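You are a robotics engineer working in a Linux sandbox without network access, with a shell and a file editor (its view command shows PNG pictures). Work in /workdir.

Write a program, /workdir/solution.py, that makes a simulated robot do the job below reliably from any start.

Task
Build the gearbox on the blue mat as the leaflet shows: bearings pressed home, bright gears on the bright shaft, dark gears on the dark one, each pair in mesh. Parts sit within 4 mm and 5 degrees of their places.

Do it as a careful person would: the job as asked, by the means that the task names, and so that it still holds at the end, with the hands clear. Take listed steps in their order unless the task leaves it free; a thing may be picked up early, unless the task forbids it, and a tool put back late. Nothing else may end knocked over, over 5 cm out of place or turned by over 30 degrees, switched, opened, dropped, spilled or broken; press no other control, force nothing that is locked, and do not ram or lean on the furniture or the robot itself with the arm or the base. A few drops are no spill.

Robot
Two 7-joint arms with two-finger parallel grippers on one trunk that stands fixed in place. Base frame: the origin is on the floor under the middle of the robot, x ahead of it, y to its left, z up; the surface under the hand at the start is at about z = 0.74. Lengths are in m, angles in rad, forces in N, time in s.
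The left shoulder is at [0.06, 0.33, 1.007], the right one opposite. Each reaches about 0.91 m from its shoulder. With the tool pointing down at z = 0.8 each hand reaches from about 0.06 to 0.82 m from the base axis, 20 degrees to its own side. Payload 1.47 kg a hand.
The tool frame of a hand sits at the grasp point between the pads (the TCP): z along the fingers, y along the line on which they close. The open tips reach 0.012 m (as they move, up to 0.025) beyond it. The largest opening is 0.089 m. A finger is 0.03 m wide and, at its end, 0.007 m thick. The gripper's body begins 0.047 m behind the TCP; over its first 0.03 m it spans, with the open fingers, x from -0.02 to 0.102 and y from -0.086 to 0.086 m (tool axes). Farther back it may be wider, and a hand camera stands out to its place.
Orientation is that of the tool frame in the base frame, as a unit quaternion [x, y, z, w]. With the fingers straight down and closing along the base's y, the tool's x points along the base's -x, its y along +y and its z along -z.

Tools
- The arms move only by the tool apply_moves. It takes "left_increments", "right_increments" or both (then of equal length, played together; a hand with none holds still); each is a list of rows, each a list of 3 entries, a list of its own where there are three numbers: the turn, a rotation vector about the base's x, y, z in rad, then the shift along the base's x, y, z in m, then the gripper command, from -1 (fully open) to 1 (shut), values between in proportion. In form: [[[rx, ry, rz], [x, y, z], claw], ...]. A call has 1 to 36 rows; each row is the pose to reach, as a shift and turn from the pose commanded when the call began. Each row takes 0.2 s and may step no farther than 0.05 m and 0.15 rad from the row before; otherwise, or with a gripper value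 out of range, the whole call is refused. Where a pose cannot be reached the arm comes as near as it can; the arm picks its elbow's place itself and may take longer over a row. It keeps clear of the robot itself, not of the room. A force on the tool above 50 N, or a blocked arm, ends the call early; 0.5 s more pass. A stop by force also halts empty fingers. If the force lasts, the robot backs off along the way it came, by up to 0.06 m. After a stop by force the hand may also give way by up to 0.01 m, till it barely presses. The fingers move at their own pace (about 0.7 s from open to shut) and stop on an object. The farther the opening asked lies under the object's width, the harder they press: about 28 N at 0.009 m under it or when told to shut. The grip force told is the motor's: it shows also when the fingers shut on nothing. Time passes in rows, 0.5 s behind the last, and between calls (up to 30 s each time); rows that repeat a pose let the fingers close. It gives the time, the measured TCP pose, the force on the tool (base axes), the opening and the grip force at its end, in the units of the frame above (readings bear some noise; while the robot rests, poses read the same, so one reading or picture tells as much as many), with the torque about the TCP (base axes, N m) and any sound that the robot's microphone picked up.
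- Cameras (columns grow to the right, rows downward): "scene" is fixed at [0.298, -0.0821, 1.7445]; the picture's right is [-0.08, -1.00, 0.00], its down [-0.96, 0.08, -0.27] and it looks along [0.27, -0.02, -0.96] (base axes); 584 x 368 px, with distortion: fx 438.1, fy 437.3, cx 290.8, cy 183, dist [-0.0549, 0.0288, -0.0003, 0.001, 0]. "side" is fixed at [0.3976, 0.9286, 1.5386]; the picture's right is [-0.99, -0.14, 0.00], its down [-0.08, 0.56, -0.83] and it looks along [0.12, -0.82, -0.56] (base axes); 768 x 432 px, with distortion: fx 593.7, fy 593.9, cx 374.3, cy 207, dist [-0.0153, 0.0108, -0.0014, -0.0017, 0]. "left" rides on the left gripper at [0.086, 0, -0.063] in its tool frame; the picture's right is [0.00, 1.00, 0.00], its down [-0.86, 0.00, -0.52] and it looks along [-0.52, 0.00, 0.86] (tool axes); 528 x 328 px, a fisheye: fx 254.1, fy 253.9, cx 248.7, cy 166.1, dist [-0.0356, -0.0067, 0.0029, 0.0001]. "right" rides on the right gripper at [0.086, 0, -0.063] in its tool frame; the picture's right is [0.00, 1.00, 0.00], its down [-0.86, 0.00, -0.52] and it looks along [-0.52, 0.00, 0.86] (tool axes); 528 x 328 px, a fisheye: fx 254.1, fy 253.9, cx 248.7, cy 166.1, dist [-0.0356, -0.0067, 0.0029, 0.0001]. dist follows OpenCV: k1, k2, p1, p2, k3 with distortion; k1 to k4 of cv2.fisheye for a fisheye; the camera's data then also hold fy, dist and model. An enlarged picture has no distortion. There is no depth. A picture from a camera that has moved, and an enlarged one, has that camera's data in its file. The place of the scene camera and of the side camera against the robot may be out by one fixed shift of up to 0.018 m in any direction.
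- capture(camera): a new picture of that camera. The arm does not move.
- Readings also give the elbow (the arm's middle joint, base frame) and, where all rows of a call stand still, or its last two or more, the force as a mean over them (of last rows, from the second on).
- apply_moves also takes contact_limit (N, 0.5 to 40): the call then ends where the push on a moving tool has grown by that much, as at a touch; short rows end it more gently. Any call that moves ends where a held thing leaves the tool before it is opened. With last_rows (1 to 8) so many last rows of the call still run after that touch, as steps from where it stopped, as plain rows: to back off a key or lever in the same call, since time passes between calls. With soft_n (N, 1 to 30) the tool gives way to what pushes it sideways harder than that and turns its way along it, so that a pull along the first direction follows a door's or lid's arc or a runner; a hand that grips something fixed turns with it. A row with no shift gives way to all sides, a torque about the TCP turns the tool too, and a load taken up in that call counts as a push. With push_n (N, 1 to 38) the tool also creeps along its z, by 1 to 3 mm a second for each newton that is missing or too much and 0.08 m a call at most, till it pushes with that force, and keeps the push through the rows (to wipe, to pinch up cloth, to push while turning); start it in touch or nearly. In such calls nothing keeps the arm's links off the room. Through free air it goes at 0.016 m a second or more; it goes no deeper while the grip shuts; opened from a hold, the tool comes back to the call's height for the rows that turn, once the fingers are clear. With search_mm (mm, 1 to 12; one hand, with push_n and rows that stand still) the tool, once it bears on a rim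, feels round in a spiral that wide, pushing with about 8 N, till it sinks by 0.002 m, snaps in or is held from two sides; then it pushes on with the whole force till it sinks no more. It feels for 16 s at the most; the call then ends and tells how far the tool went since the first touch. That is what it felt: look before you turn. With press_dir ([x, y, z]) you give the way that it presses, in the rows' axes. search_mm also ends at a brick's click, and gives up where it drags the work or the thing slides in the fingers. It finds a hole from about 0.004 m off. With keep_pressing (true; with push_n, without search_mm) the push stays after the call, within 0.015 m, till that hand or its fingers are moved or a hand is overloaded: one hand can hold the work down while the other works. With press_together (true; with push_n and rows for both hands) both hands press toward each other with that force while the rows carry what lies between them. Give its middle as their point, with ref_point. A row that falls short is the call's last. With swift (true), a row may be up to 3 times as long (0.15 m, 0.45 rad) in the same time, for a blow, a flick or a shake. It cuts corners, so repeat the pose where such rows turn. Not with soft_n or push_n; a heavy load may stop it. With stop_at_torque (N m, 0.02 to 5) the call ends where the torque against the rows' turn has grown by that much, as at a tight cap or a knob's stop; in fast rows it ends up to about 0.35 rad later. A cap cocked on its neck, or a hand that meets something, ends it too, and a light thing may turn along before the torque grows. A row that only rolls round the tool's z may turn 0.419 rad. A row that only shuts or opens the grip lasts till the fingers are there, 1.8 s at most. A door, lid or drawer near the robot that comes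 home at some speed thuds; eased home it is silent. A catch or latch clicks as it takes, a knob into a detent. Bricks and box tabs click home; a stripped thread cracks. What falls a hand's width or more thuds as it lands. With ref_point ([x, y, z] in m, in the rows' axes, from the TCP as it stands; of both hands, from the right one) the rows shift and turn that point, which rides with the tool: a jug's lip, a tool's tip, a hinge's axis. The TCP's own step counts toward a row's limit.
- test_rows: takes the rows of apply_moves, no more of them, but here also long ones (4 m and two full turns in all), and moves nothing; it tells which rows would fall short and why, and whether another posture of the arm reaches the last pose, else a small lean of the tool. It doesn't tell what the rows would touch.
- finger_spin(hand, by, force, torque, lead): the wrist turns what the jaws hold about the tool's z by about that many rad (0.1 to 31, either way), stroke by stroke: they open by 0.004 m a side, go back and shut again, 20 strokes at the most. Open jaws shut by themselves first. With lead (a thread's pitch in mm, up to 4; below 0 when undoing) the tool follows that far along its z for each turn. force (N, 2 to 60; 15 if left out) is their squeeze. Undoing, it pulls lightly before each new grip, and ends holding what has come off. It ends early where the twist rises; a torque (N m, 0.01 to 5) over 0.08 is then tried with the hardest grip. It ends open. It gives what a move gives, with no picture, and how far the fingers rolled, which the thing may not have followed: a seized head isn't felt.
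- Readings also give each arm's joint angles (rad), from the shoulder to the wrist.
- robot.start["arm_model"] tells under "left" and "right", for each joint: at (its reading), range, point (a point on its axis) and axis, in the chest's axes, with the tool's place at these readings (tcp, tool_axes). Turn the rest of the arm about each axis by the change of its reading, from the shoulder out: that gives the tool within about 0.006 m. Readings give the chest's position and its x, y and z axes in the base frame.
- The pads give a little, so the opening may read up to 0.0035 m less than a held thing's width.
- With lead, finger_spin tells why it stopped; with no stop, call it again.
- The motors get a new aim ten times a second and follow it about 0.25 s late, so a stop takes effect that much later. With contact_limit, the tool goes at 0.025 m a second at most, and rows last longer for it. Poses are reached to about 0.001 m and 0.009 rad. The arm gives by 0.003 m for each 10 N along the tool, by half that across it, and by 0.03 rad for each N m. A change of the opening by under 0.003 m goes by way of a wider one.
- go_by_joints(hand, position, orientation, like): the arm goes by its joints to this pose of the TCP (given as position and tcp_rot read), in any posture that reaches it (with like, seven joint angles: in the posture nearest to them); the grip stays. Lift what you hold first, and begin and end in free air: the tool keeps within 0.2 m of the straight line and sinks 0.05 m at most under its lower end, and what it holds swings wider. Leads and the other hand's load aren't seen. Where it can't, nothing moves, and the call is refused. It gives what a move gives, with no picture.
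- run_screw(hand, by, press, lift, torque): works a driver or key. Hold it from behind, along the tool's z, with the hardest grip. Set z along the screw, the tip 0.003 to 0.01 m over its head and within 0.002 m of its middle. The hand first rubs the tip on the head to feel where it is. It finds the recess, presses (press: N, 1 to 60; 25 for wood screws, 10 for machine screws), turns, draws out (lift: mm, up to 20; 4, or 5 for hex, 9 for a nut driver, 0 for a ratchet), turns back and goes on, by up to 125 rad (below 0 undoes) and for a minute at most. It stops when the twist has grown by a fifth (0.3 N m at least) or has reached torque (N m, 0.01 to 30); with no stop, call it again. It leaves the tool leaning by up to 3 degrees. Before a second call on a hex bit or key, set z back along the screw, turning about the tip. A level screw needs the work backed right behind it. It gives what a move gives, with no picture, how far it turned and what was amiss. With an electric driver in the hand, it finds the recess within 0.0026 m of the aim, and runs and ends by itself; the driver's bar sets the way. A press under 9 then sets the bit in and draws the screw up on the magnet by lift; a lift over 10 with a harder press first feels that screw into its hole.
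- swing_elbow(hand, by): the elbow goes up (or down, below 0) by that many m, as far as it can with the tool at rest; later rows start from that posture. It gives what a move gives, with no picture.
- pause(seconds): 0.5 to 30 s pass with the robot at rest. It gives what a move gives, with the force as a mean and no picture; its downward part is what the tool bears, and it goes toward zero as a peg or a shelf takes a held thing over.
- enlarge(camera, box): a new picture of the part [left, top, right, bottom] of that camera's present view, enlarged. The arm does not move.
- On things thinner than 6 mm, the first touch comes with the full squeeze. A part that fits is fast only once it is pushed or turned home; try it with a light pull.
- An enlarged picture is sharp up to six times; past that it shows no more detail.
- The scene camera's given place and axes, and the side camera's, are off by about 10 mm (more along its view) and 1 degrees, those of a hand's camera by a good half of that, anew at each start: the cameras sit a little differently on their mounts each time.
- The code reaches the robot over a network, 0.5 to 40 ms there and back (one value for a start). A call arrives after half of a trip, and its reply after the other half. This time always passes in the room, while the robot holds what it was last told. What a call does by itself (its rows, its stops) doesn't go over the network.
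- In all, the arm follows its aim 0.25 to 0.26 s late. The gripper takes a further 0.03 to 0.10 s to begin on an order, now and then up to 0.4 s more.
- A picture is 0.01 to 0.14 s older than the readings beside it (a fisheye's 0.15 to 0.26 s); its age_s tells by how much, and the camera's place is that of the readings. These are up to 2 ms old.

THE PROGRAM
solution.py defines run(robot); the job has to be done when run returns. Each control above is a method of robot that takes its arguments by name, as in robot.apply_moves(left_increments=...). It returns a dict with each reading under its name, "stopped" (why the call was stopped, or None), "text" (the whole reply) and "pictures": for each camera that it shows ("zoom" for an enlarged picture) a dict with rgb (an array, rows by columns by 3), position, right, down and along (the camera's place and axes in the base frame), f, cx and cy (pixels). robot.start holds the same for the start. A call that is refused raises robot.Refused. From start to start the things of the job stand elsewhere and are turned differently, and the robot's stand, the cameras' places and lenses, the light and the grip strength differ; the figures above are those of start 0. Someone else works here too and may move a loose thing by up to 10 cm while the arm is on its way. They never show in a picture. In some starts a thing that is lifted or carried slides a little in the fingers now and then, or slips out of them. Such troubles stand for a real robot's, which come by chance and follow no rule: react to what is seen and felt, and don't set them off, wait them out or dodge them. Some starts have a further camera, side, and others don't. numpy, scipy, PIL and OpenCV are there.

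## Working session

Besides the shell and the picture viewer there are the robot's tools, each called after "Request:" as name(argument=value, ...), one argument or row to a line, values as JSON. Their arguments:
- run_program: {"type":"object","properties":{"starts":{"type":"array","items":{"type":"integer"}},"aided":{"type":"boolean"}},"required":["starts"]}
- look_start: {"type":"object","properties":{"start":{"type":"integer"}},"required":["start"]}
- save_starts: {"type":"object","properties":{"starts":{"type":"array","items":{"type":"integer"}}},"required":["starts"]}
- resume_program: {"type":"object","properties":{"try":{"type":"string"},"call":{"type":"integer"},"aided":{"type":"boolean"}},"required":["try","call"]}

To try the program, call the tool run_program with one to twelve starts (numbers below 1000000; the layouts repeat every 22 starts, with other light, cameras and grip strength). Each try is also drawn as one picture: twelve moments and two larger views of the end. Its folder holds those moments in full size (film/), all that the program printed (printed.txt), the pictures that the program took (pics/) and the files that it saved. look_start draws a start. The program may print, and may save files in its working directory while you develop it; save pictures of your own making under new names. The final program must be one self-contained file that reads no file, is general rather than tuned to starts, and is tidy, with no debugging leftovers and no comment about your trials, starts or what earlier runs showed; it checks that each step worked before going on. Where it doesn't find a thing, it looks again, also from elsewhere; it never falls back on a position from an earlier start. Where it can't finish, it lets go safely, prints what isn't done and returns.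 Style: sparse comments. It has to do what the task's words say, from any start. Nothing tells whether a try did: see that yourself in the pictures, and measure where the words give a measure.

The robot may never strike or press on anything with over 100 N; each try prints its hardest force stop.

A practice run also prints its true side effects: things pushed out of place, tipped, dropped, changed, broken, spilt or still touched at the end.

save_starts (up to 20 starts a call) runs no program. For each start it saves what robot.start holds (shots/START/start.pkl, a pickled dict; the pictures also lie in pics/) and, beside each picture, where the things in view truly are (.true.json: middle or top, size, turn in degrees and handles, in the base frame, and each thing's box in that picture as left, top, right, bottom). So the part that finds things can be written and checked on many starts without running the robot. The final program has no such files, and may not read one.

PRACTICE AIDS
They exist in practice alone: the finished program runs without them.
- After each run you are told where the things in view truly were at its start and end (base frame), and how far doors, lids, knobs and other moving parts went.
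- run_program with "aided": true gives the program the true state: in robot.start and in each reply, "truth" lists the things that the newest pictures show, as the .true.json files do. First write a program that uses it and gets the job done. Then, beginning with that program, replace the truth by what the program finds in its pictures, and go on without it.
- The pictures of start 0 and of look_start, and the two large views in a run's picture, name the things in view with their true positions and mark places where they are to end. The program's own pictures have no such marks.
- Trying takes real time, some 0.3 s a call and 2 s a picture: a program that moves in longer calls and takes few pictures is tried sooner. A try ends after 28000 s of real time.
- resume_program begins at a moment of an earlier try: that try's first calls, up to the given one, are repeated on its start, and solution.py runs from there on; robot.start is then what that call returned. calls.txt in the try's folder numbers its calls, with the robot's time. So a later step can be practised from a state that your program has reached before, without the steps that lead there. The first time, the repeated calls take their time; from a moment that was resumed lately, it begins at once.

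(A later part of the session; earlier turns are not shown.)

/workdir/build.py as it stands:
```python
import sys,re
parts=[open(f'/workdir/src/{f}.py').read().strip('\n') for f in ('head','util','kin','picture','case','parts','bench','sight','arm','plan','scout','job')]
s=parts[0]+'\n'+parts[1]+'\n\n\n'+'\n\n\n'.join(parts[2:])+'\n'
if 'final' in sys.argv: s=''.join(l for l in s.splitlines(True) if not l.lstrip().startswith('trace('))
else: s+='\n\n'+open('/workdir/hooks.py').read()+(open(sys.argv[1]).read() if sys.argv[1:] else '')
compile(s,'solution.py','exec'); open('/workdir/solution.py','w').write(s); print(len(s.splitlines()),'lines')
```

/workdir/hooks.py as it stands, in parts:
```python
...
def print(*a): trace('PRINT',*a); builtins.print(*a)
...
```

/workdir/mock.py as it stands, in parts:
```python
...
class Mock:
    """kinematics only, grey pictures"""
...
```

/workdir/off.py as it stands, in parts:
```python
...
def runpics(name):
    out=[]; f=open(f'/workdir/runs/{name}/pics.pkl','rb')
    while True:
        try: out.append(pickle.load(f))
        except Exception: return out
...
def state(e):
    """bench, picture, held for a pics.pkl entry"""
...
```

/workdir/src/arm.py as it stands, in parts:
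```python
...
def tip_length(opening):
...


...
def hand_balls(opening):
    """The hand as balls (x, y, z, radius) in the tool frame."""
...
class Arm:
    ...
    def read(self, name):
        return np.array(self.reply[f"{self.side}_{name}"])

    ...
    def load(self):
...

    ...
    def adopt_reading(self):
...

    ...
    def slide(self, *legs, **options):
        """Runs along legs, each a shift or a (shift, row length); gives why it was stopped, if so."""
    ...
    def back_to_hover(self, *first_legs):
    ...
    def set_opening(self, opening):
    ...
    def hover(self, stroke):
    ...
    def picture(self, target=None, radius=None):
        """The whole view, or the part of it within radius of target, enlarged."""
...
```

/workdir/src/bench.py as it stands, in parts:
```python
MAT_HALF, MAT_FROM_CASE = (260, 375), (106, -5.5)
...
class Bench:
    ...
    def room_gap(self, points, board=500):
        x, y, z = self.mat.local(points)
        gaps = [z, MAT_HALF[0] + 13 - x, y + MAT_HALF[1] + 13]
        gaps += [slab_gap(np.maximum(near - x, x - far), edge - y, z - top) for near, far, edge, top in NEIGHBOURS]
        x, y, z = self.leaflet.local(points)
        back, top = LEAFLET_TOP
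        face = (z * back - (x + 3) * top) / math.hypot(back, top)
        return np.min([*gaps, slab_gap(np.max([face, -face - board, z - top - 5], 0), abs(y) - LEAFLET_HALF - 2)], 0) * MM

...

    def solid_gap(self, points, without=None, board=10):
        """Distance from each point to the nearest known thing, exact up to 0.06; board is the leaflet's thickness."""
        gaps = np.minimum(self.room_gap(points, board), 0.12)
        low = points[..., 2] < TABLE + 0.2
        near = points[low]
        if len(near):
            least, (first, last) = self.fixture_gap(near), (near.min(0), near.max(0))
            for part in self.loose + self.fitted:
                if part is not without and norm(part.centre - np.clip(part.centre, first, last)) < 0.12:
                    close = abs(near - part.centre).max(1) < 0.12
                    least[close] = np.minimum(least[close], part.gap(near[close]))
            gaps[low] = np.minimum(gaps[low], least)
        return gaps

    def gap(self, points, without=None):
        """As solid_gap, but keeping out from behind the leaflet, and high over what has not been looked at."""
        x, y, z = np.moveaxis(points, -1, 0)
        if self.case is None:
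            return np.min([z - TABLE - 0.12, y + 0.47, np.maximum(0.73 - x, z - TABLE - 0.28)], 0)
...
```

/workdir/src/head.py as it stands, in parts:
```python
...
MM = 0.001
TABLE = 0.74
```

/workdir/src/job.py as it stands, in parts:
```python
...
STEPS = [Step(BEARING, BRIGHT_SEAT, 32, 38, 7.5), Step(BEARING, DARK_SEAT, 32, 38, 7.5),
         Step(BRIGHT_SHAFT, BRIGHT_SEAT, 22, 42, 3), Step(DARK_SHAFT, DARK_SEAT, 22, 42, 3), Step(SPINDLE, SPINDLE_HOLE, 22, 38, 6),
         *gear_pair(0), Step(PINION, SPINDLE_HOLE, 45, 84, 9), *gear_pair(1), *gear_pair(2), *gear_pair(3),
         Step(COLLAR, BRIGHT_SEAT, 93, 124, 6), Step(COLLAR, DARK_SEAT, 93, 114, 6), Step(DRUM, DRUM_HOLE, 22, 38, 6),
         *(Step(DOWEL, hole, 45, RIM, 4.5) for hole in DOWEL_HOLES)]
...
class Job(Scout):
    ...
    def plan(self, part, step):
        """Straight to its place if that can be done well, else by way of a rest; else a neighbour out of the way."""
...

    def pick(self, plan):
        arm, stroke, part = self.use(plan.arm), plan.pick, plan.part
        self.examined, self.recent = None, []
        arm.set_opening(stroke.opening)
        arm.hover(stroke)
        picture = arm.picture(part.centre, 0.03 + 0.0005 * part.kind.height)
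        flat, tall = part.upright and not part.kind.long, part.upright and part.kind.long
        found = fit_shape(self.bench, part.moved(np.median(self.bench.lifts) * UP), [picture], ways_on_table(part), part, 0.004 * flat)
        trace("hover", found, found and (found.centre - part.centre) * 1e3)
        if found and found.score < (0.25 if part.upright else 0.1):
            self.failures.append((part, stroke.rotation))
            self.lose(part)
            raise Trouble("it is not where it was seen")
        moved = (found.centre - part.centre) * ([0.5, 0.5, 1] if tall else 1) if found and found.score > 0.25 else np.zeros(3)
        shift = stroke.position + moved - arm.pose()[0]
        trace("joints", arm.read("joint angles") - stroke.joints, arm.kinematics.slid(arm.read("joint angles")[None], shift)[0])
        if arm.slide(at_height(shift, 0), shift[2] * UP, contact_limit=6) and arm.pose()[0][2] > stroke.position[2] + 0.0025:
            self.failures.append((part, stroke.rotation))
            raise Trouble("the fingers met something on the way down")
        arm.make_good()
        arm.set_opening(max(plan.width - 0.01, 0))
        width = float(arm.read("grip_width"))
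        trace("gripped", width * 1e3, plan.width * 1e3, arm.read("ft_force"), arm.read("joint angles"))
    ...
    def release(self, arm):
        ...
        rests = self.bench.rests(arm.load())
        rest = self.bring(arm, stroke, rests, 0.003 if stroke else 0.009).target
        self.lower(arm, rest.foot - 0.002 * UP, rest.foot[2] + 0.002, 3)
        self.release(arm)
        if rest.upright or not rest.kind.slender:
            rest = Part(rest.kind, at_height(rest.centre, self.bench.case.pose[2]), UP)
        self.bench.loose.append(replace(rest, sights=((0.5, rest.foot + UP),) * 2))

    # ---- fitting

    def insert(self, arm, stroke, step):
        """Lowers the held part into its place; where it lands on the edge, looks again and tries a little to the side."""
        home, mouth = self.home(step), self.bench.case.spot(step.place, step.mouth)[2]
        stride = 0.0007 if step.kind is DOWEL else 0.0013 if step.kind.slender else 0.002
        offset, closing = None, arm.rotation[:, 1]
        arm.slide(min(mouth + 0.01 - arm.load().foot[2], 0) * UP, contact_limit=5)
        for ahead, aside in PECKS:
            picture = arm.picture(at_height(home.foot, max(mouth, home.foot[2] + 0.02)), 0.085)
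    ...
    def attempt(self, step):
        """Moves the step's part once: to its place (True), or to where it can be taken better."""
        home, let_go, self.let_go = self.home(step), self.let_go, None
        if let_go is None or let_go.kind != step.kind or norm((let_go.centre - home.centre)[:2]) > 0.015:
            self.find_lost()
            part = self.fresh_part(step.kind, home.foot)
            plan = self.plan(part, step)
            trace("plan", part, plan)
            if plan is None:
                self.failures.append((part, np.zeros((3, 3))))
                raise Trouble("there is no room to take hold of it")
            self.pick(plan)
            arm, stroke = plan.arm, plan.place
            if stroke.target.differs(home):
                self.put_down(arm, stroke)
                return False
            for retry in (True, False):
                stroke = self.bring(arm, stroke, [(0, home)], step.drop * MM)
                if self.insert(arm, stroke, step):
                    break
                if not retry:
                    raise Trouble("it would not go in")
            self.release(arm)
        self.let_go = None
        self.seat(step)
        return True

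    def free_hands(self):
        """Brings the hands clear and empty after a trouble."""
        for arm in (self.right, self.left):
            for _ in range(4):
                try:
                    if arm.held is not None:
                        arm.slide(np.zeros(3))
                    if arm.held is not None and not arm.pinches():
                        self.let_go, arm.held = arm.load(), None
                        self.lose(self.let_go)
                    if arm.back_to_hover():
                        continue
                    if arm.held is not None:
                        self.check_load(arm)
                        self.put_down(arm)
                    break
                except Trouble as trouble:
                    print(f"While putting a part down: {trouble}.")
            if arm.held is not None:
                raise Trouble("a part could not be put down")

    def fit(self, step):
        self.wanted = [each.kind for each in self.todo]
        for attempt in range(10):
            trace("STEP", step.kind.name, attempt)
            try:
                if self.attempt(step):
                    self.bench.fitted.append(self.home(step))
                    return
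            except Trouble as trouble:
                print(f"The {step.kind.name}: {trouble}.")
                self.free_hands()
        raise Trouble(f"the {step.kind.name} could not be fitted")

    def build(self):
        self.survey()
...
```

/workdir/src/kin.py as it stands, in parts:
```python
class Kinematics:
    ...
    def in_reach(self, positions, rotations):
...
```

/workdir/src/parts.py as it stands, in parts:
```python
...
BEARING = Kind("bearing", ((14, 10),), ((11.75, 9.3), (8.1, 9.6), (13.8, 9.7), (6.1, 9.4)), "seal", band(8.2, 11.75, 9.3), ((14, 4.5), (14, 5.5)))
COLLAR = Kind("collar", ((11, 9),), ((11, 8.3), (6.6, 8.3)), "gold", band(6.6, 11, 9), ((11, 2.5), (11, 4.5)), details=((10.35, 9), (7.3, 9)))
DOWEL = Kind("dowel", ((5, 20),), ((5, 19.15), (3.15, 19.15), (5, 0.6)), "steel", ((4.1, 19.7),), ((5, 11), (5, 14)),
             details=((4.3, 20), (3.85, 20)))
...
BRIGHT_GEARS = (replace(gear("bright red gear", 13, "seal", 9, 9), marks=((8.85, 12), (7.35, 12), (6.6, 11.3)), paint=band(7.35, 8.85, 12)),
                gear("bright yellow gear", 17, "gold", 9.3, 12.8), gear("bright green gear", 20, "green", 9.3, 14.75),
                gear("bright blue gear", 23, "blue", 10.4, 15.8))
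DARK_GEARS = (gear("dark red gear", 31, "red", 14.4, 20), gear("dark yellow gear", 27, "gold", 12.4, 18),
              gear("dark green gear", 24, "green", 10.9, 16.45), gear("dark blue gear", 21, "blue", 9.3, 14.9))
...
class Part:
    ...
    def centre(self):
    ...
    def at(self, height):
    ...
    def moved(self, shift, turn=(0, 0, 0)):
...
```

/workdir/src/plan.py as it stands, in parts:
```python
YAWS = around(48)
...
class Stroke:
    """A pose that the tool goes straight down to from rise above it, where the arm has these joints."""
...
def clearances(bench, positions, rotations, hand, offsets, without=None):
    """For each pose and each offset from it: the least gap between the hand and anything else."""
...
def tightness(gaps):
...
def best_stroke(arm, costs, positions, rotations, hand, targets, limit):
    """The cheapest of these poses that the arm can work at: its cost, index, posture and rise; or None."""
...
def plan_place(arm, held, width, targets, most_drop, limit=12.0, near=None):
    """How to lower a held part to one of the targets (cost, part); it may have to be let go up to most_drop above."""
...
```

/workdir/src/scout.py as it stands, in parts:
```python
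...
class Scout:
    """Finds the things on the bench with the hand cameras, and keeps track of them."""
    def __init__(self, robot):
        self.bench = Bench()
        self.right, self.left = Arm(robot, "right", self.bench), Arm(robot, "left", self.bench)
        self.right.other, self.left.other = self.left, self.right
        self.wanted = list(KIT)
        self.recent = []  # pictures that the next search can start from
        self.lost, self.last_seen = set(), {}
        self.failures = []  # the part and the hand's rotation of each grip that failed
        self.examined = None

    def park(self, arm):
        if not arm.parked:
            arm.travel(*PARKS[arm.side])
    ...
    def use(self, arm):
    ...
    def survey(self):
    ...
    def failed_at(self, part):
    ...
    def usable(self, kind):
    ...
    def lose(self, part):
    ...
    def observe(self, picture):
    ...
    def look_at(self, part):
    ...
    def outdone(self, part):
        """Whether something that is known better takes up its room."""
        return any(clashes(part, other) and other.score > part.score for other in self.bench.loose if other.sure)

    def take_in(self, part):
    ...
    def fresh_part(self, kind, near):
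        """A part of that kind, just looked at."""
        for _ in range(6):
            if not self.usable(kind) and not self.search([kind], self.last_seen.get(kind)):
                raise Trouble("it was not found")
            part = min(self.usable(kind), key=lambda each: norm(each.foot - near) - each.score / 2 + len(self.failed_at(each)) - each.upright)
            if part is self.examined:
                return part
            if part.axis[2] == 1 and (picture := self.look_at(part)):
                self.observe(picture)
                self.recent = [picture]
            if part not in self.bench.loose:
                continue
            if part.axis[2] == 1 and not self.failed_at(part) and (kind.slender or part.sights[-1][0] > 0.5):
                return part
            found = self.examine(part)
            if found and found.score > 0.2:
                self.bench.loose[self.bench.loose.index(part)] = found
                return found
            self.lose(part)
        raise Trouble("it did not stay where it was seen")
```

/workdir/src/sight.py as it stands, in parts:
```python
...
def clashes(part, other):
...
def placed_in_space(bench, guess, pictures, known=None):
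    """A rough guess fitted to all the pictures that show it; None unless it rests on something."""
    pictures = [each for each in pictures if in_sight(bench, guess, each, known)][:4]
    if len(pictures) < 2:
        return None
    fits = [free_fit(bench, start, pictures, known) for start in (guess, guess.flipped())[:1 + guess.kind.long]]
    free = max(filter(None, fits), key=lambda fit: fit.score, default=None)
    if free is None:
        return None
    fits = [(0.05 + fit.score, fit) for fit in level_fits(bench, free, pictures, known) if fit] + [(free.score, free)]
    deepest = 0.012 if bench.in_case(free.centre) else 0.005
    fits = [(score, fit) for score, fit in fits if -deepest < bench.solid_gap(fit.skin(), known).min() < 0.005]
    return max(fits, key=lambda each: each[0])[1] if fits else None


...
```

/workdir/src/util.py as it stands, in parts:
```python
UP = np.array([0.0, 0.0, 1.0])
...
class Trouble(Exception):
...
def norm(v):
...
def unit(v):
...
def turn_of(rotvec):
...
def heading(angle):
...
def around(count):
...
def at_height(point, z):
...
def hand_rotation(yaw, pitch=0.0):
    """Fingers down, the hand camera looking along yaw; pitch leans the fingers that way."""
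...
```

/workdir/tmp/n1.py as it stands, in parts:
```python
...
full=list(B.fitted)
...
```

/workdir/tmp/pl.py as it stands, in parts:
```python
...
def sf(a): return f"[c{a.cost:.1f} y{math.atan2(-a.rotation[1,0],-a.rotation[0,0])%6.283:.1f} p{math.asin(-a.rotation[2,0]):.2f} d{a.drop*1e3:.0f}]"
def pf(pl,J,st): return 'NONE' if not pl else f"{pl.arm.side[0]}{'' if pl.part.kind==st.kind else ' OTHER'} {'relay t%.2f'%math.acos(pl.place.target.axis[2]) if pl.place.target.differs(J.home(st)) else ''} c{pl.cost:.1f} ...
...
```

```bash
cd /workdir && cat >> src/plan.py <<'E'


def openness(bench, part, shifts):
    """From 0 to 3 for each shift of a part: how much room it has round it, low down and higher up."""
    skin = part.skin()
    footprint = skin * [1, 1, 0] + skin[:, 2].min() * UP + shifts[:, None]
    return sum(np.minimum(bench.gap(footprint + rise * UP, part).min(1) / rise, 1) for rise in (0.02, 0.04, 0.08))


def plan_drag(arm, part, failed=()):
    """Where to set the shut finger tips on a part, and their shift that draws it into the open; or None."""
    bench, hand, tip = arm.bench, hand_balls(0.0), tip_length(0.0)
    shifts = np.concatenate([np.zeros((1, 3))] + [length * heading(around(24)) for length in (0.008, 0.016, 0.028, 0.042)])
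    rolls = (shifts - np.outer(shifts @ part.axis, part.axis)) / 2 * (not part.upright and part.kind.slender)
    shares = np.linspace(0.2, 1, 5)[:, None]
    scrapes = np.minimum(bench.solid_gap(part.skin() + 0.002 * UP + ((shifts - rolls)[:, None] * shares)[:, :, None], part).min((1, 2)), 0.0015)
    inward = unit(at_height(arm.kinematics.points[0] - part.centre, 0))
    gains = openness(bench, part, shifts - rolls) + 500 * scrapes + 3 * (shifts @ inward) - 2 * norm(shifts)
    leans = turn_of([np.zeros(3), *(lean * way for lean in (0.3, 0.6) for way in heading(around(8)))])
    rotations = (leans[:, None] @ hand_rotation(YAWS[::3])).reshape(-1, 3, 3)
    pads = np.array([(x, y, tip) for x in (-0.011, 0, 0.011) for y in (-0.004, 0, 0.004)])
    heights = rotations[:, 2] @ pads.T
    turns, touches = np.nonzero(heights < heights.min(1, keepdims=True) + 0.0003)
    rotations, pads = rotations[turns], pads[touches]
    top = part.at(part.kind.height) if part.upright else part.centre + min(part.kind.holds[0][0] * MM, part.skin()[:, 2].max() - part.centre[2]) * UP
    positions = top - np.einsum("nij,nj->ni", rotations, pads)
    gaps = clearances(bench, positions, rotations, hand, np.array([-0.001, 0.01, 0.025, 0.05])[:, None] * UP, part).min(1)
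    fit = (gaps > 0.001) & arm.kinematics.in_reach(positions, rotations)
    positions, rotations, pads, gaps = positions[fit], rotations[fit], pads[fit], gaps[fit]
    costs = 0.5 * np.arccos(np.minimum(-rotations[:, 2, 2], 1)) + 0.3 * tightness(gaps) + 10 * norm(pads[:, :2])
    costs += sum(1.5 * np.exp(-((rotations - other) ** 2).sum((1, 2)) / 0.3) for other in failed)
    for index in np.argsort(-gains)[:40]:
        if gains[index] < gains[0] + 0.08 or not fit.any():
            break
        on_tips = (abs(pads - rolls[index] @ rotations - [0, 0, tip]) < [0.0135, 0.006, 0.001]).all(1)
        clear = clearances(bench, positions, rotations, hand, shares * shifts[index], part).min(1) > 0.001
        best = best_stroke(arm, np.where(on_tips & clear, costs, np.inf), positions, rotations, hand, [part] * len(costs), 6.0)
        if best:
            cost, pose, joints, rise = best
            return Stroke(cost, positions[pose], rotations[pose], joints, rise, 0.0, None, part.moved(shifts[index] - rolls[index])), shifts[index]
    return None
E
cat >> tmp/n1.py <<'E'
E
cat > tmp/n2.py <<'E'
exec(open('/workdir/tmp/pl.py').read().split("if __name__")[0])
def trace(*a): pass
E=runpics('028_start18'); e=E[146]; B,_,_=state(e)
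J=Job(Mock(18,ns)); J.bench=J.left.bench=J.right.bench=B
p=B.loose[0]; full=list(B.fitted)
for n in (0,17):
  for arm in (J.right,J.left):
    B.fitted=full[:n]; t=time.time(); d=plan_drag(arm,p)
    print(n,arm.side,d and (sf(d[0]),d[0].rotation[:,2],(d[0].position-p.centre)*1e3,d[1]*1e3),time.time()-t)
    if d:
        B.loose=[d[0].target]; t=time.time(); print(pf(J.plan(B.loose[0],STEPS[-1]),J,STEPS[-1]),time.time()-t); B.loose=[p]
E
timeout 300 python tmp/n2.py
```

```text
0 right ('[c0.4 y1.2 p-0.00 d0]', array([ 0.,  0., -1.]), array([ 7.91,  8.63, 34.4 ]), array([42.,  0.,  0.])) 0.18387651443481445
r  c0.0 [c0.0 y0.0 p-0.00 d0] [c0.0 y6.2 p-0.00 d0] 0.1831514835357666
0 left None 0.15370750427246094
17 right ('[c0.4 y4.3 p-0.00 d0]', array([ 0.,  0., -1.]), array([ 7.91,  8.63, 34.4 ]), array([42.,  0.,  0.])) 0.8545427322387695
r  c0.1 [c0.1 y6.2 p-0.00 d0] [c0.0 y6.2 p-0.00 d0] 0.7794215679168701
17 left None 0.8529808521270752
```

```bash
cd /workdir && cat > tmp/x_drag.py <<'E'
import os
def _mode():
    for k in range(99):
        try: os.close(os.open(f'/workdir/tmp/lock{k}',os.O_CREAT|os.O_EXCL)); return k
        except FileExistsError: pass
def _tr(c):
    T=_S.get('truth'); T=T.get('things',T) if isinstance(T,dict) else T
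    t=min(T,key=lambda t:norm(t['centre']-c)); return t['name'],np.array(t['centre'])*1e3,t.get('tilt')
def _drag(job,part,mode,force=None):
    arm=job.use(job.right); plan=plan_drag(arm,part)
    if force is not None:
        tips=Part(DOWEL,np.array([0,0,tip_length(0.0)]),-UP); job.bench.loose.remove(part)
        top=part.at(part.kind.height) if part.upright else part.centre+part.kind.holds[0][0]*MM*UP
        st=plan_place(arm,tips,0.0,[(0,Part(DOWEL,top,UP))],0,near=arm.rotation); job.bench.loose.append(part)
        plan=st and (st,force)
    if not plan: trace('no plan',part); return
    stroke,shift=plan
    arm.set_opening(0.0); arm.hover(stroke); arm.picture(part.centre,0.05); trace('DRAG',mode,part,shift*1e3,stroke,*_tr(part.centre))
    down=stroke.position-arm.pose()[0]
    s=arm.slide(at_height(down,0),(down[2]+0.004)*UP,(-0.008*UP,0.001),contact_limit=2)
    trace('touch',bool(s),(arm.read('position')-stroke.position)*1e3,arm.read('ft_force'))
    if mode==0: s=arm.slide((-0.001*UP,0.001),(shift,0.0015))
    elif mode==1: s=arm.slide((shift,0.0015),push_n=2)
    else: s=arm.slide((-0.0025*UP,0.001),(shift,0.0015))
    trace('dragged',s,(arm.read('position')-stroke.position)*1e3,arm.read('ft_force'),arm.reply['text'][:200] if mode==1 else '')
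    arm.adopt_reading(); arm.picture(part.centre+shift,0.05); trace('  under',*_tr(part.centre+shift))
    arm.back_to_hover((0.004*UP,0.001)); arm.picture(part.centre+shift,0.05); trace('  after',*_tr(part.centre+shift))
def _run(robot):
    mode=_mode()%3; job=Job(robot); job.survey(); B=job.bench
    for kind in (DOWEL,COLLAR,BEARING,DARK_GEARS[1],BRIGHT_GEARS[0]):
        for part in sorted(job.usable(kind),key=lambda p:-p.centre[1])[:1+(kind is DOWEL)]:
            pic=job.look_at(part); job.observe(pic)
            nook=kind is DOWEL and part.centre[1]>-0.15
            _drag(job,part,mode,None if nook else 0.025*heading(3.14 if kind is not DOWEL else 0.0))
E
rm -f tmp/lock*; python build.py tmp/x_drag.py
```

```text
2297 lines
```

Request:
run_program(
  starts=[18,40,62],
  aided=true,
)

```text
start 18: the program ran to its end; ended at 179 s after 89 calls; force stops 0; side effects: none; picture: runs/029_start18/film.png
truly, at the start (base frame, m): long bright shaft middle [0.728, -0.301, 0.796], turned -89.0 degrees; dark shaft middle [0.729, -0.347, 0.791], turned -89.0 degrees; short yellow-plated spindle middle [0.554, -0.332, 0.771], turned -78.0 degrees; shift drum middle [0.574, -0.404, 0.782], turned -45.0 degrees; bronze thrust collar middle [0.5, -0.365, 0.744], turned -120.0 degrees; bronze thrust collar middle [0.52, -0.421, 0.744], turned 71.0 degrees; bright red-ringed gear middle [0.482, -0.199, 0.746], turned 139.0 degrees; dark red-ringed gear middle [0.56, 0.226, 0.746], turned 4.0 degrees; bright yellow-ringed gear middle [0.719, -0.174, 0.746], turned -91.0 degrees; dark yellow-ringed gear middle [0.426, -0.106, 0.746], turned 25.0 degrees; bright green-ringed gear middle [0.745, 0.166, 0.746], turned 179.0 degrees; dark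 green-ringed gear middle [0.592, -0.271, 0.746], turned 52.0 degrees; bright blue-ringed gear middle [0.556, 0.06, 0.746], turned -53.0 degrees; dark blue-ringed gear middle [0.715, 0.014, 0.746], turned 45.0 degrees; white-ringed kick pinion middle [0.648, 0.193, 0.746], turned 14.0 degrees; ball bearing middle [0.518, -0.492, 0.745], turned -167.0 degrees
truly, at the end (base frame, m): long bright shaft middle [0.728, -0.301, 0.796], turned -89.0 degrees; dark shaft middle [0.729, -0.347, 0.791], turned -89.0 degrees; short yellow-plated spindle middle [0.554, -0.332, 0.771], turned -78.0 degrees; shift drum middle [0.574, -0.404, 0.782], turned -45.0 degrees; bronze thrust collar middle [0.475, -0.365, 0.744], turned -120.0 degrees; hollow dowel middle [0.672, -0.101, 0.745], turned -100.0 degrees; bronze thrust collar middle [0.52, -0.421, 0.744], turned 71.0 degrees; bright red-ringed gear middle [0.467, -0.197, 0.746], turned 139.0 degrees; dark red-ringed gear middle [0.56, 0.226, 0.746], turned 4.0 degrees; bright yellow-ringed gear middle [0.719, -0.174, 0.746], turned -91.0 degrees; dark yellow-ringed gear middle [0.402, -0.105, 0.746], turned 25.0 degrees; bright green-ringed gear middle [0.745, 0.166, 0.746], turned 179.0 degrees; dark green-ringed gear middle [0.592, -0.271, 0.746], turned 52.0 degrees; bright blue-ringed gear middle [0.556, 0.06, 0.746], turned -53.0 degrees; dark blue-ringed gear middle [0.715, 0.014, 0.746], turned 45.0 degrees; white-ringed kick pinion middle [0.648, 0.193, 0.746], turned 14.0 degrees

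start 40: the program ran to its end; ended at 221 s after 103 calls; force stops 0; side effects: none; picture: runs/029_start40/film.png
truly, at the start (base frame, m): long bright shaft middle [0.728, -0.301, 0.796], turned -89.0 degrees; dark shaft middle [0.729, -0.347, 0.791], turned -89.0 degrees; short yellow-plated spindle middle [0.554, -0.332, 0.771], turned -78.0 degrees; shift drum middle [0.574, -0.404, 0.782], turned -45.0 degrees; bronze thrust collar middle [0.5, -0.364, 0.744], turned -120.0 degrees; bronze thrust collar middle [0.52, -0.421, 0.744], turned 71.0 degrees; hollow dowel middle [0.698, -0.237, 0.75], turned 57.0 degrees; bright red-ringed gear middle [0.482, -0.198, 0.746], turned 139.0 degrees; dark red-ringed gear middle [0.56, 0.227, 0.746], turned 4.0 degrees; bright yellow-ringed gear middle [0.719, -0.174, 0.746], turned -91.0 degrees; dark yellow-ringed gear middle [0.426, -0.106, 0.746], turned 25.0 degrees; bright green-ringed gear middle [0.745, 0.166, 0.746], turned 179.0 degrees; dark green-ringed gear middle [0.593, -0.271, 0.746], turned 52.0 degrees; bright blue-ringed gear middle [0.556, 0.06, 0.746], turned -53.0 degrees; dark blue-ringed gear middle [0.715, 0.015, 0.746], turned 45.0 degrees; white-ringed kick pinion middle [0.648, 0.193, 0.746], turned 14.0 degrees
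truly, at the end (base frame, m): long bright shaft middle [0.728, -0.301, 0.796], turned -89.0 degrees; dark shaft middle [0.729, -0.347, 0.791], turned -89.0 degrees; short yellow-plated spindle middle [0.554, -0.332, 0.771], turned -78.0 degrees; shift drum middle [0.574, -0.404, 0.782], turned -45.0 degrees; bronze thrust collar middle [0.475, -0.364, 0.744], turned -120.0 degrees; hollow dowel middle [0.672, -0.098, 0.745], turned -96.0 degrees; bronze thrust collar middle [0.52, -0.421, 0.744], turned 71.0 degrees; hollow dowel middle [0.701, -0.231, 0.745], turned -93.0 degrees; bright red-ringed gear middle [0.463, -0.198, 0.746], turned 139.0 degrees; dark red-ringed gear middle [0.56, 0.227, 0.746], turned 4.0 degrees; bright yellow-ringed gear middle [0.719, -0.174, 0.746], turned -91.0 degrees; dark yellow-ringed gear middle [0.402, -0.106, 0.746], turned 25.0 degrees; bright green-ringed gear middle [0.745, 0.166, 0.746], turned 179.0 degrees; dark green-ringed gear middle [0.593, -0.271, 0.746], turned 52.0 degrees; bright blue-ringed gear middle [0.556, 0.06, 0.746], turned -53.0 degrees; dark blue-ringed gear middle [0.715, 0.015, 0.746], turned 45.0 degrees

start 62: the program ran to its end; ended at 190 s after 90 calls; force stops 0; side effects: none; picture: runs/029_start62/film.png
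truly, at the start (base frame, m): long bright shaft middle [0.728, -0.301, 0.796], turned -89.0 degrees; dark shaft middle [0.729, -0.347, 0.791], turned -89.0 degrees; short yellow-plated spindle middle [0.554, -0.332, 0.771], turned -78.0 degrees; shift drum middle [0.574, -0.404, 0.782], turned -45.0 degrees; bronze thrust collar middle [0.5, -0.365, 0.744], turned -120.0 degrees; bronze thrust collar middle [0.52, -0.421, 0.744], turned 71.0 degrees; hollow dowel middle [0.698, -0.237, 0.75], turned 57.0 degrees; bright red-ringed gear middle [0.482, -0.199, 0.746], turned 139.0 degrees; dark red-ringed gear middle [0.56, 0.226, 0.746], turned 4.0 degrees; bright yellow-ringed gear middle [0.719, -0.174, 0.746], turned -91.0 degrees; dark yellow-ringed gear middle [0.426, -0.106, 0.746], turned 25.0 degrees; bright green-ringed gear middle [0.745, 0.166, 0.746], turned 179.0 degrees; dark green-ringed gear middle [0.592, -0.271, 0.746], turned 52.0 degrees; bright blue-ringed gear middle [0.556, 0.06, 0.746], turned -53.0 degrees; dark blue-ringed gear middle [0.715, 0.014, 0.746], turned 45.0 degrees; white-ringed kick pinion middle [0.648, 0.193, 0.746], turned 14.0 degrees
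truly, at the end (base frame, m): long bright shaft middle [0.728, -0.301, 0.796], turned -89.0 degrees; dark shaft middle [0.729, -0.347, 0.791], turned -89.0 degrees; short yellow-plated spindle middle [0.554, -0.332, 0.771], turned -78.0 degrees; shift drum middle [0.574, -0.404, 0.782], turned -45.0 degrees; bronze thrust collar middle [0.477, -0.365, 0.744], turned -120.0 degrees; hollow dowel middle [0.67, -0.087, 0.745], turned 89.0 degrees; bronze thrust collar middle [0.52, -0.421, 0.744], turned 71.0 degrees; hollow dowel middle [0.708, -0.228, 0.745], turned -87.0 degrees; bright red-ringed gear middle [0.473, -0.199, 0.746], turned 139.0 degrees; dark red-ringed gear middle [0.56, 0.226, 0.746], turned 4.0 degrees; bright yellow-ringed gear middle [0.719, -0.174, 0.746], turned -91.0 degrees; dark yellow-ringed gear middle [0.405, -0.106, 0.746], turned 25.0 degrees; bright green-ringed gear middle [0.745, 0.166, 0.746], turned 179.0 degrees; dark green-ringed gear middle [0.592, -0.271, 0.746], turned 52.0 degrees; bright blue-ringed gear middle [0.556, 0.06, 0.746], turned -53.0 degrees; dark blue-ringed gear middle [0.715, 0.014, 0.746], turned 45.0 degrees
```

```bash
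cd /workdir && for n in 18 40 62; do echo == $n; grep -E "DRAG|touch|dragged|under|after|no plan|EXC" runs/029_start$n/log.txt | cut -c1-200; done
```

```text
== 18
84s #39 p17 DRAG 0 dowel@[661.4 -99.  749.9] s0.78x3 [42.  0.  0.] [c0.4 yaw4.32 p-0.00 o0 d0.0] hollow dowel [661. -99. 750.] 0
88s #40 p17 touch True [-0.61 -0.33  0.03] [-0.3  0.6  0.2]
95s #41 p17 dragged None [41.39 -0.23 -1.17] [0.1 0.3 0.4] 
95s #42 p18   under hollow dowel [ 672. -101.  745.] 90
97s #44 p19   after hollow dowel [ 672. -101.  745.] 90
103s #48 p21 DRAG 0 dowel@[ 698.8 -237.3  749.9] s0.70x6 [25.  0.  0.] [c0.0 yaw3.40 p-0.00 o4 d0.0] hollow dowel [ 698. -237.  750.] 0
107s #49 p21 touch True [-0.57  0.06  0.03] [-0.5  0.6  0.9]
111s #50 p21 dragged None [24.13  0.36  0.13] [-0.5  0.4  2.4] 
111s #51 p22   under hollow dowel [ 715. -238.  750.] 1
113s #53 p23   after hollow dowel [ 715. -238.  750.] 0
119s #57 p25 DRAG 0 collar@[ 500.1 -364.5  744.4] s0.97x3 [-25.     0.04   0.  ] [c0.0 yaw3.01 p-0.00 o4 d0.0] bronze thrust collar [ 500. -365.  744.] 0
124s #58 p25 touch True [-1.49  1.04 -0.17] [ 0.1 -1.2  1.2]
128s #59 p25 dragged None [-25.59   0.54   0.03] [0.5 0.1 2.8] 
128s #60 p26   under bronze thrust collar [ 476. -365.  744.] 0
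130s #62 p27   after bronze thrust collar [ 475. -365.  744.] 0
135s #66 p29 DRAG 0 bearing@[ 432.  -401.3  744.9] s0.80x4 [-25.     0.04   0.  ] [c0.0 yaw3.01 p-0.00 o4 d0.0] bronze thrust collar [ 475. -365.  744.] 0
139s #67 p29 touch False [-1.42 -0.16 -4.17] [ 0.5 -0.4 -0.3]
143s #68 p29 dragged None [-25.32   0.34  -5.57] [-0.1  0.6 -0.4] 
143s #69 p30   under bronze thrust collar [ 475. -365.  744.] 0
146s #71 p31   after bronze thrust collar [ 475. -365.  744.] 0
152s #75 p33 DRAG 0 dyellow@[ 426.3 -106.4  745.9] s0.77x3 [-25.     0.04   0.  ] [c0.0 yaw3.40 p-0.00 o4 d0.0] dark yellow-ringed gear [ 426. -106.  746.] 0
156s #76 p33 touch True [-0.61 -0.1  -0.07] [0.2 0.2 0.3]
160s #77 p33 dragged None [-24.81   1.    -0.07] [ 0.3 -1.4  2.1] 
160s #78 p34   under dark yellow-ringed gear [ 402. -105.  746.] 0
163s #80 p35   after dark yellow-ringed gear [ 402. -105.  746.] 0
168s #84 p37 DRAG 0 bred@[ 482.8 -199.2  745.9] s0.55x6 [-25.     0.04   0.  ] [c0.0 yaw3.40 p-0.00 o4 d0.0] bright red-ringed gear [ 482. -199.  746.] 0
172s #85 p37 touch True [-1.69 -0.69  0.23] [-0.8  0.   0.5]
177s #86 p37 dragged None [-26.69   0.91  -0.07] [-0.2  0.3  3.1] 
177s #87 p38   under bright red-ringed gear [ 468. -197.  746.] 3
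179s #89 p39   after bright red-ringed gear [ 467. -197.  746.] 0
== 40
118s #53 p23 DRAG 2 dowel@[660.3 -97.9 750. ] s0.66x4 [42.  0.  0.] [c0.5 yaw1.18 p-0.00 o0 d0.0] hollow dowel [661. -99. 750.] 0
122s #54 p23 touch True [ 0.02 -0.23  0.08] [-1.  -1.2 -0.6]
129s #55 p23 dragged None [42.52 -0.83 -2.72] [-0.3 -0.4  0.7] 
129s #56 p24   under bright yellow-ringed gear [ 719. -174.  746.] 0
131s #58 p25   after hollow dowel [672. -98. 745.] 90
136s #62 p27 DRAG 2 dowel@[ 698.1 -235.4  750. ] s0.56x6 [25.  0.  0.] [c0.0 yaw1.70 p-0.00 o4 d0.0] hollow dowel [ 698. -237.  750.] 0
140s #63 p27 touch True [ 0.39 -0.68 -0.02] [-0.4 -0.9  1.3]
145s #64 p27 dragged None [25.49 -0.38 -2.42] [-0.3 -0.2 -0.5] 
145s #65 p28   under hollow dowel [ 701. -231.  745.] 90
147s #67 p29   after hollow dowel [ 701. -231.  745.] 90
152s #71 p31 DRAG 2 collar@[ 500.  -363.1  744.5] s0.96x3 [-25.     0.04   0.  ] [c0.0 yaw0.65 p-0.00 o4 d0.0] bronze thrust collar [ 500. -364.  744.] 0
156s #72 p31 touch True [ 1.34 -0.72 -0.22] [1.1 0.2 0.9]
161s #73 p31 dragged None [-22.46  -1.02  -0.02] [1.1 0.7 3.1] 
161s #74 p32   under bronze thrust collar [ 477. -365.  744.] 0
163s #76 p33   after bronze thrust collar [ 475. -364.  744.] 0
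168s #80 p35 DRAG 2 bearing@[ 431.5 -400.1  745. ] s0.78x4 [-25.     0.04   0.  ] [c0.0 yaw0.26 p-0.00 o4 d0.0] bronze thrust collar [ 475. -364.  744.] 0
172s #81 p35 touch True [-0.09 -0.55  0.08] [0.4 0.7 0.4]
176s #82 p35 dragged None [-21.89  -0.75  -0.22] [ 2.6 -0.6  4.9] 
176s #83 p36   under bronze thrust collar [ 475. -364.  744.] 0
178s #85 p37   after bronze thrust collar [ 475. -364.  744.] 0
188s #89 p39 DRAG 2 dyellow@[ 425.5 -105.4  746. ] s0.74x5 [-25.     0.04   0.  ] [c0.0 yaw0.26 p-0.00 o4 d0.0] dark yellow-ringed gear [ 426. -106.  746.] 0
193s #90 p39 touch True [ 0.8  -0.94 -0.02] [0.  1.2 0. ]
197s #91 p39 dragged None [-22.2   -0.94  -0.12] [ 2.  -0.4  4.6] 
197s #92 p40   under dark yellow-ringed gear [ 403. -106.  746.] 0
199s #94 p41   after dark yellow-ringed gear [ 402. -106.  746.] 0
210s #98 p43 DRAG 2 bred@[ 482.1 -198.1  746. ] s0.51x7 [-25.     0.04   0.  ] [c0.0 yaw0.65 p-0.00 o4 d0.0] bright red-ringed gear [ 482. -198.  746.] 0
214s #99 p43 touch True [ 0.9   0.31 -0.12] [ 0.2 -0.3 -0.4]
218s #100 p43 dragged None [-23.1    0.21  -0.12] [ 1.8 -0.1  4.5] 
218s #101 p44   under bright red-ringed gear [ 464. -198.  746.] 0
220s #103 p45   after bright red-ringed gear [ 463. -198.  746.] 0
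== 62
90s #40 p17 DRAG 1 dowel@[660.9 -97.6 749.8] s0.73x3 [42.  0.  0.] [c0.4 yaw1.18 p-0.00 o0 d0.0] hollow dowel [661. -99. 750.] 0
94s #41 p17 touch True [ 0.1  -0.59 -0.03] [-0.5  0.3  1. ]
100s #42 p17 dragged None [ 41.5   -0.89 -10.33] [ 0.1 -0.4  0.2] time: 100.1 | left_position: [0.2998, 0.4499, 1.0497] | left_tcp_rot: [-0.48, 0.877, 0.001, -0.001] | left_ft_force: [0.3, -0.5, -0.2]
100s #43 p18   under hollow dowel [670. -87. 745.] 90
102s #45 p19   after hollow dowel [670. -87. 745.] 90
108s #49 p21 DRAG 1 dowel@[ 698.4 -235.9  749.8] s0.69x5 [25.  0.  0.] [c0.0 yaw1.57 p-0.00 o4 d0.0] hollow dowel [ 698. -237.  750.] 0
112s #50 p21 touch True [ 0.29 -0.92  0.07] [-0.4 -0.3  0.5]
116s #51 p21 dragged None [25.69 -1.12 -2.73] [0.7 0.3 0.5] time: 115.5 | left_position: [0.3, 0.4496, 1.0496] | left_tcp_rot: [-0.48, 0.877, 0.001, -0.001] | left_ft_force: [-0.2, -0.1, 0.9] | left_t
116s #52 p22   under hollow dowel [ 708. -228.  745.] 90
118s #54 p23   after hollow dowel [ 708. -228.  745.] 90
123s #58 p25 DRAG 1 collar@[ 499.8 -363.6  744.3] s0.97x3 [-25.     0.04   0.  ] [c0.0 yaw0.65 p-0.00 o4 d0.0] bronze thrust collar [ 500. -365.  744.] 0
128s #59 p25 touch True [ 0.95 -0.5   0.17] [-0.6 -0.7 -0.1]
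131s #60 p25 dragged None [-23.85  -0.6   -0.03] [ 1.7 -0.5  2.1] time: 131.4 | left_position: [0.3, 0.4496, 1.0496] | left_tcp_rot: [-0.48, 0.877, 0.001, -0.002] | left_ft_force: [0.5, 1.1, 0.0] | le
131s #61 p26   under bronze thrust collar [ 478. -365.  744.] 0
134s #63 p27   after bronze thrust collar [ 477. -365.  744.] 0
138s #67 p29 DRAG 1 bearing@[ 432.1 -400.8  744.8] s0.80x4 [-25.     0.04   0.  ] [c0.0 yaw0.26 p-0.00 o4 d0.0] bronze thrust collar [ 477. -365.  744.] 0
142s #68 p29 touch True [ 0.56 -0.59  0.27] [-0.4 -0.1  0.7]
146s #69 p29 dragged None [-24.44  -0.09   0.07] [ 0.9 -0.9  2.8] time: 146.2 | left_position: [0.3001, 0.4496, 1.0496] | left_tcp_rot: [-0.48, 0.877, 0.001, -0.002] | left_ft_force: [-0.1, 0.5, 0.0] 
146s #70 p30   under bronze thrust collar [ 477. -365.  744.] 0
148s #72 p31   after bronze thrust collar [ 477. -365.  744.] 0
159s #76 p33 DRAG 1 dyellow@[ 426.1 -105.6  745.8] s0.69x2 [-25.     0.04   0.  ] [c0.0 yaw0.26 p-0.00 o4 d0.0] dark yellow-ringed gear [ 426. -106.  746.] 0
163s #77 p33 touch True [ 0.9  -0.66 -0.03] [-0.8 -0.8  0. ]
167s #78 p33 dragged None [-25.    -1.66  -0.03] [0.1 0.3 1. ] time: 166.6 | left_position: [0.3001, 0.4496, 1.0496] | left_tcp_rot: [-0.48, 0.877, 0.001, -0.002] | left_ft_force: [0.4, -0.3, 0.7] | l
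167s #79 p34   under dark yellow-ringed gear [ 405. -106.  746.] 0
169s #81 p35   after dark yellow-ringed gear [ 405. -106.  746.] 0
180s #85 p37 DRAG 1 bred@[ 482.3 -198.   745.8] s0.62x6 [-25.     0.04   0.  ] [c0.0 yaw0.65 p-0.00 o4 d0.0] bright red-ringed gear [ 482. -199.  746.] 0
184s #86 p37 touch True [ 0.36 -0.64  0.17] [0.6 1.  1.5]
188s #87 p37 dragged None [-24.54   0.06   0.27] [0.7 1.1 2.2] time: 188.0 | left_position: [0.3, 0.4496, 1.0496] | left_tcp_rot: [-0.48, 0.877, 0.001, -0.002] | left_ft_force: [0.8, -0.3, -0.6] | lef
188s #88 p38   under bright red-ringed gear [ 472. -198.  747.] 9
190s #90 p39   after bright red-ringed gear [ 473. -199.  746.] 0
```

```bash
cd /workdir
python - <<'E'
import re
def sub(f,a,b):
    s=open(f'/workdir/src/{f}.py').read(); assert s.count(a)==1,(f,a,s.count(a)); open(f'/workdir/src/{f}.py','w').write(s.replace(a,b))
sub('job','''    def pick(self, plan):
        arm, stroke, part = self.use(plan.arm), plan.pick, plan.part
        self.examined, self.recent = None, []
        arm.set_opening(stroke.opening)
''','''    def approach(self, arm, stroke, part):
        """Brings the hand over a part; gives how far the part is then seen from where it was thought to be."""
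        self.use(arm).set_opening(stroke.opening)
        self.examined, self.recent = None, []
''')
sub('job','''        moved = (found.centre - part.centre) * ([0.5, 0.5, 1] if tall else 1) if found and found.score > 0.25 else np.zeros(3)
''','''        return (found.centre - part.centre) * ([0.5, 0.5, 1] if tall else 1) if found and found.score > 0.25 else np.zeros(3)

    def drag(self, part):
        """Draws a part that can't be taken where it is into the open, with the finger tips on top of it."""
        for arm in (self.right, self.left):
            if plan := plan_drag(arm, part, self.failed_at(part)):
                break
        else:
            self.failures += [(part, np.zeros((3, 3)))] * 2
            raise Trouble("there is no room to take hold of it")
        stroke, shift = plan
        down = stroke.position + self.approach(arm, stroke, part) - arm.pose()[0]
        self.failures.append((part, stroke.rotation))
        if not arm.slide(at_height(down, 0), (down[2] + 0.004) * UP, (-0.008 * UP, 0.001), contact_limit=2):
            self.lose(part)
        elif arm.pose()[0][2] < stroke.position[2] + 0.008:
            arm.slide((-0.0014 * UP, 0.001), (shift, 0.0015), contact_limit=12)
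            self.bench.loose[self.bench.loose.index(part)] = stroke.target
        trace("dragged", stroke, shift * 1e3, (arm.read("position") - stroke.position) * 1e3, arm.read("ft_force"))
        arm.back_to_hover((0.004 * UP, 0.001))

    def pick(self, plan):
        arm, stroke, part = plan.arm, plan.pick, plan.part
        moved = self.approach(arm, stroke, part)
''')
sub('job','''                self.failures.append((part, np.zeros((3, 3))))
                raise Trouble("there is no room to take hold of it")
            self.pick(plan)''','''                self.drag(part)
                return False
            self.pick(plan)''')
sub('job','''                raise Trouble("a part could not be put down")
''','''                self.put_down_here(arm)
''')
sub('job','''    # ---- fitting
''','''    def put_down_here(self, arm):
        """The last resort: lowers the load straight down till it bears on something."""
        arm.hover_height = arm.position[2]
        arm.slide((TABLE - 0.003 - arm.load().skin()[:, 2].min()) * UP, contact_limit=3)
        self.release(arm)
        self.lose(self.let_go)

    # ---- fitting
''')
sub('job','''        for attempt in range(10):
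            trace("STEP", step.kind.name, attempt)
''','''        self.searches_left = 3
        for _ in range(14):
            trace("STEP", step.kind.name, _)
''')
sub('job','''                self.free_hands()
        raise Trouble(f"the {step.kind.name} could not be fitted")''','''                self.free_hands()
            if not self.searches_left:
                break
        raise Trouble(f"the {step.kind.name} could not be fitted")''')
sub('scout','''                raise Trouble("it was not found")''','''                self.searches_left -= 1
                raise Trouble("it was not found")''')
sub('scout','''        self.examined = None

''','''        self.examined = None
        self.searches_left = 0

''')
sub('scout','''        """Whether something that is known better takes up its room."""
        return any(clashes(part, other) and other.score > part.score for other in self.bench.loose if other.sure)''','''        """Whether something that is known better takes up its room."""
        better = [other for other in self.bench.loose if other.sure and other.score > part.score]
        return any(clashes(part, other) for other in better + self.bench.fitted)''')
sub('bench','''    def solid_gap(self, points, without=None, board=10):
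        """Distance from each point to the nearest known thing, exact up to 0.06; board is the leaflet's thickness."""
        gaps = np.minimum(self.room_gap(points, board), 0.12)
        low''','''    def footing_gap(self, points, without=None):
        """Distance from each point to the table or the nearest fixture or part, exact up to 0.06."""
        gaps = np.minimum(points[..., 2] - self.case.pose[2], 0.12)
        low''')
sub('bench','''            gaps[low] = np.minimum(gaps[low], least)
        return gaps
''','''            gaps[low] = np.minimum(gaps[low], least)
        return gaps

    def solid_gap(self, points, without=None, board=10):
        """As footing_gap, also to the walls and the leaflet, whose thickness is board."""
        return np.minimum(self.footing_gap(points, without), self.room_gap(points, board))
''')
sub('bench','''        gaps = [z, MAT_HALF[0] + 13 - x, y + MAT_HALF[1] + 13]''','''        gaps = [MAT_HALF[0] + 13 - x, y + MAT_HALF[1] + 13]''')
sub('sight','''    fits = [(score, fit) for score, fit in fits if -deepest < bench.solid_gap(fit.skin(), known).min() < 0.005]''',
'''    fits = [(score, fit) for score, fit in fits
            if bench.solid_gap(fit.skin(), known).min() > -deepest and bench.footing_gap(fit.skin(), known).min() < 0.005]''')
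E
grep -n "room_gap" src/*.py; cat > tmp/x_dow.py <<'E'
STEPS[:]=STEPS[-2:]
_survey=Scout.survey
E
python build.py tmp/x_dow.py
```

```text
src/bench.py:43:    def room_gap(self, points, board=500):
src/bench.py:77:        return np.minimum(self.footing_gap(points, without), self.room_gap(points, board))
src/bench.py:98:        height[self.room_gap(points * [1, 1, 0] + (TABLE + 0.008) * UP) < 0] = np.nan
2306 lines
```

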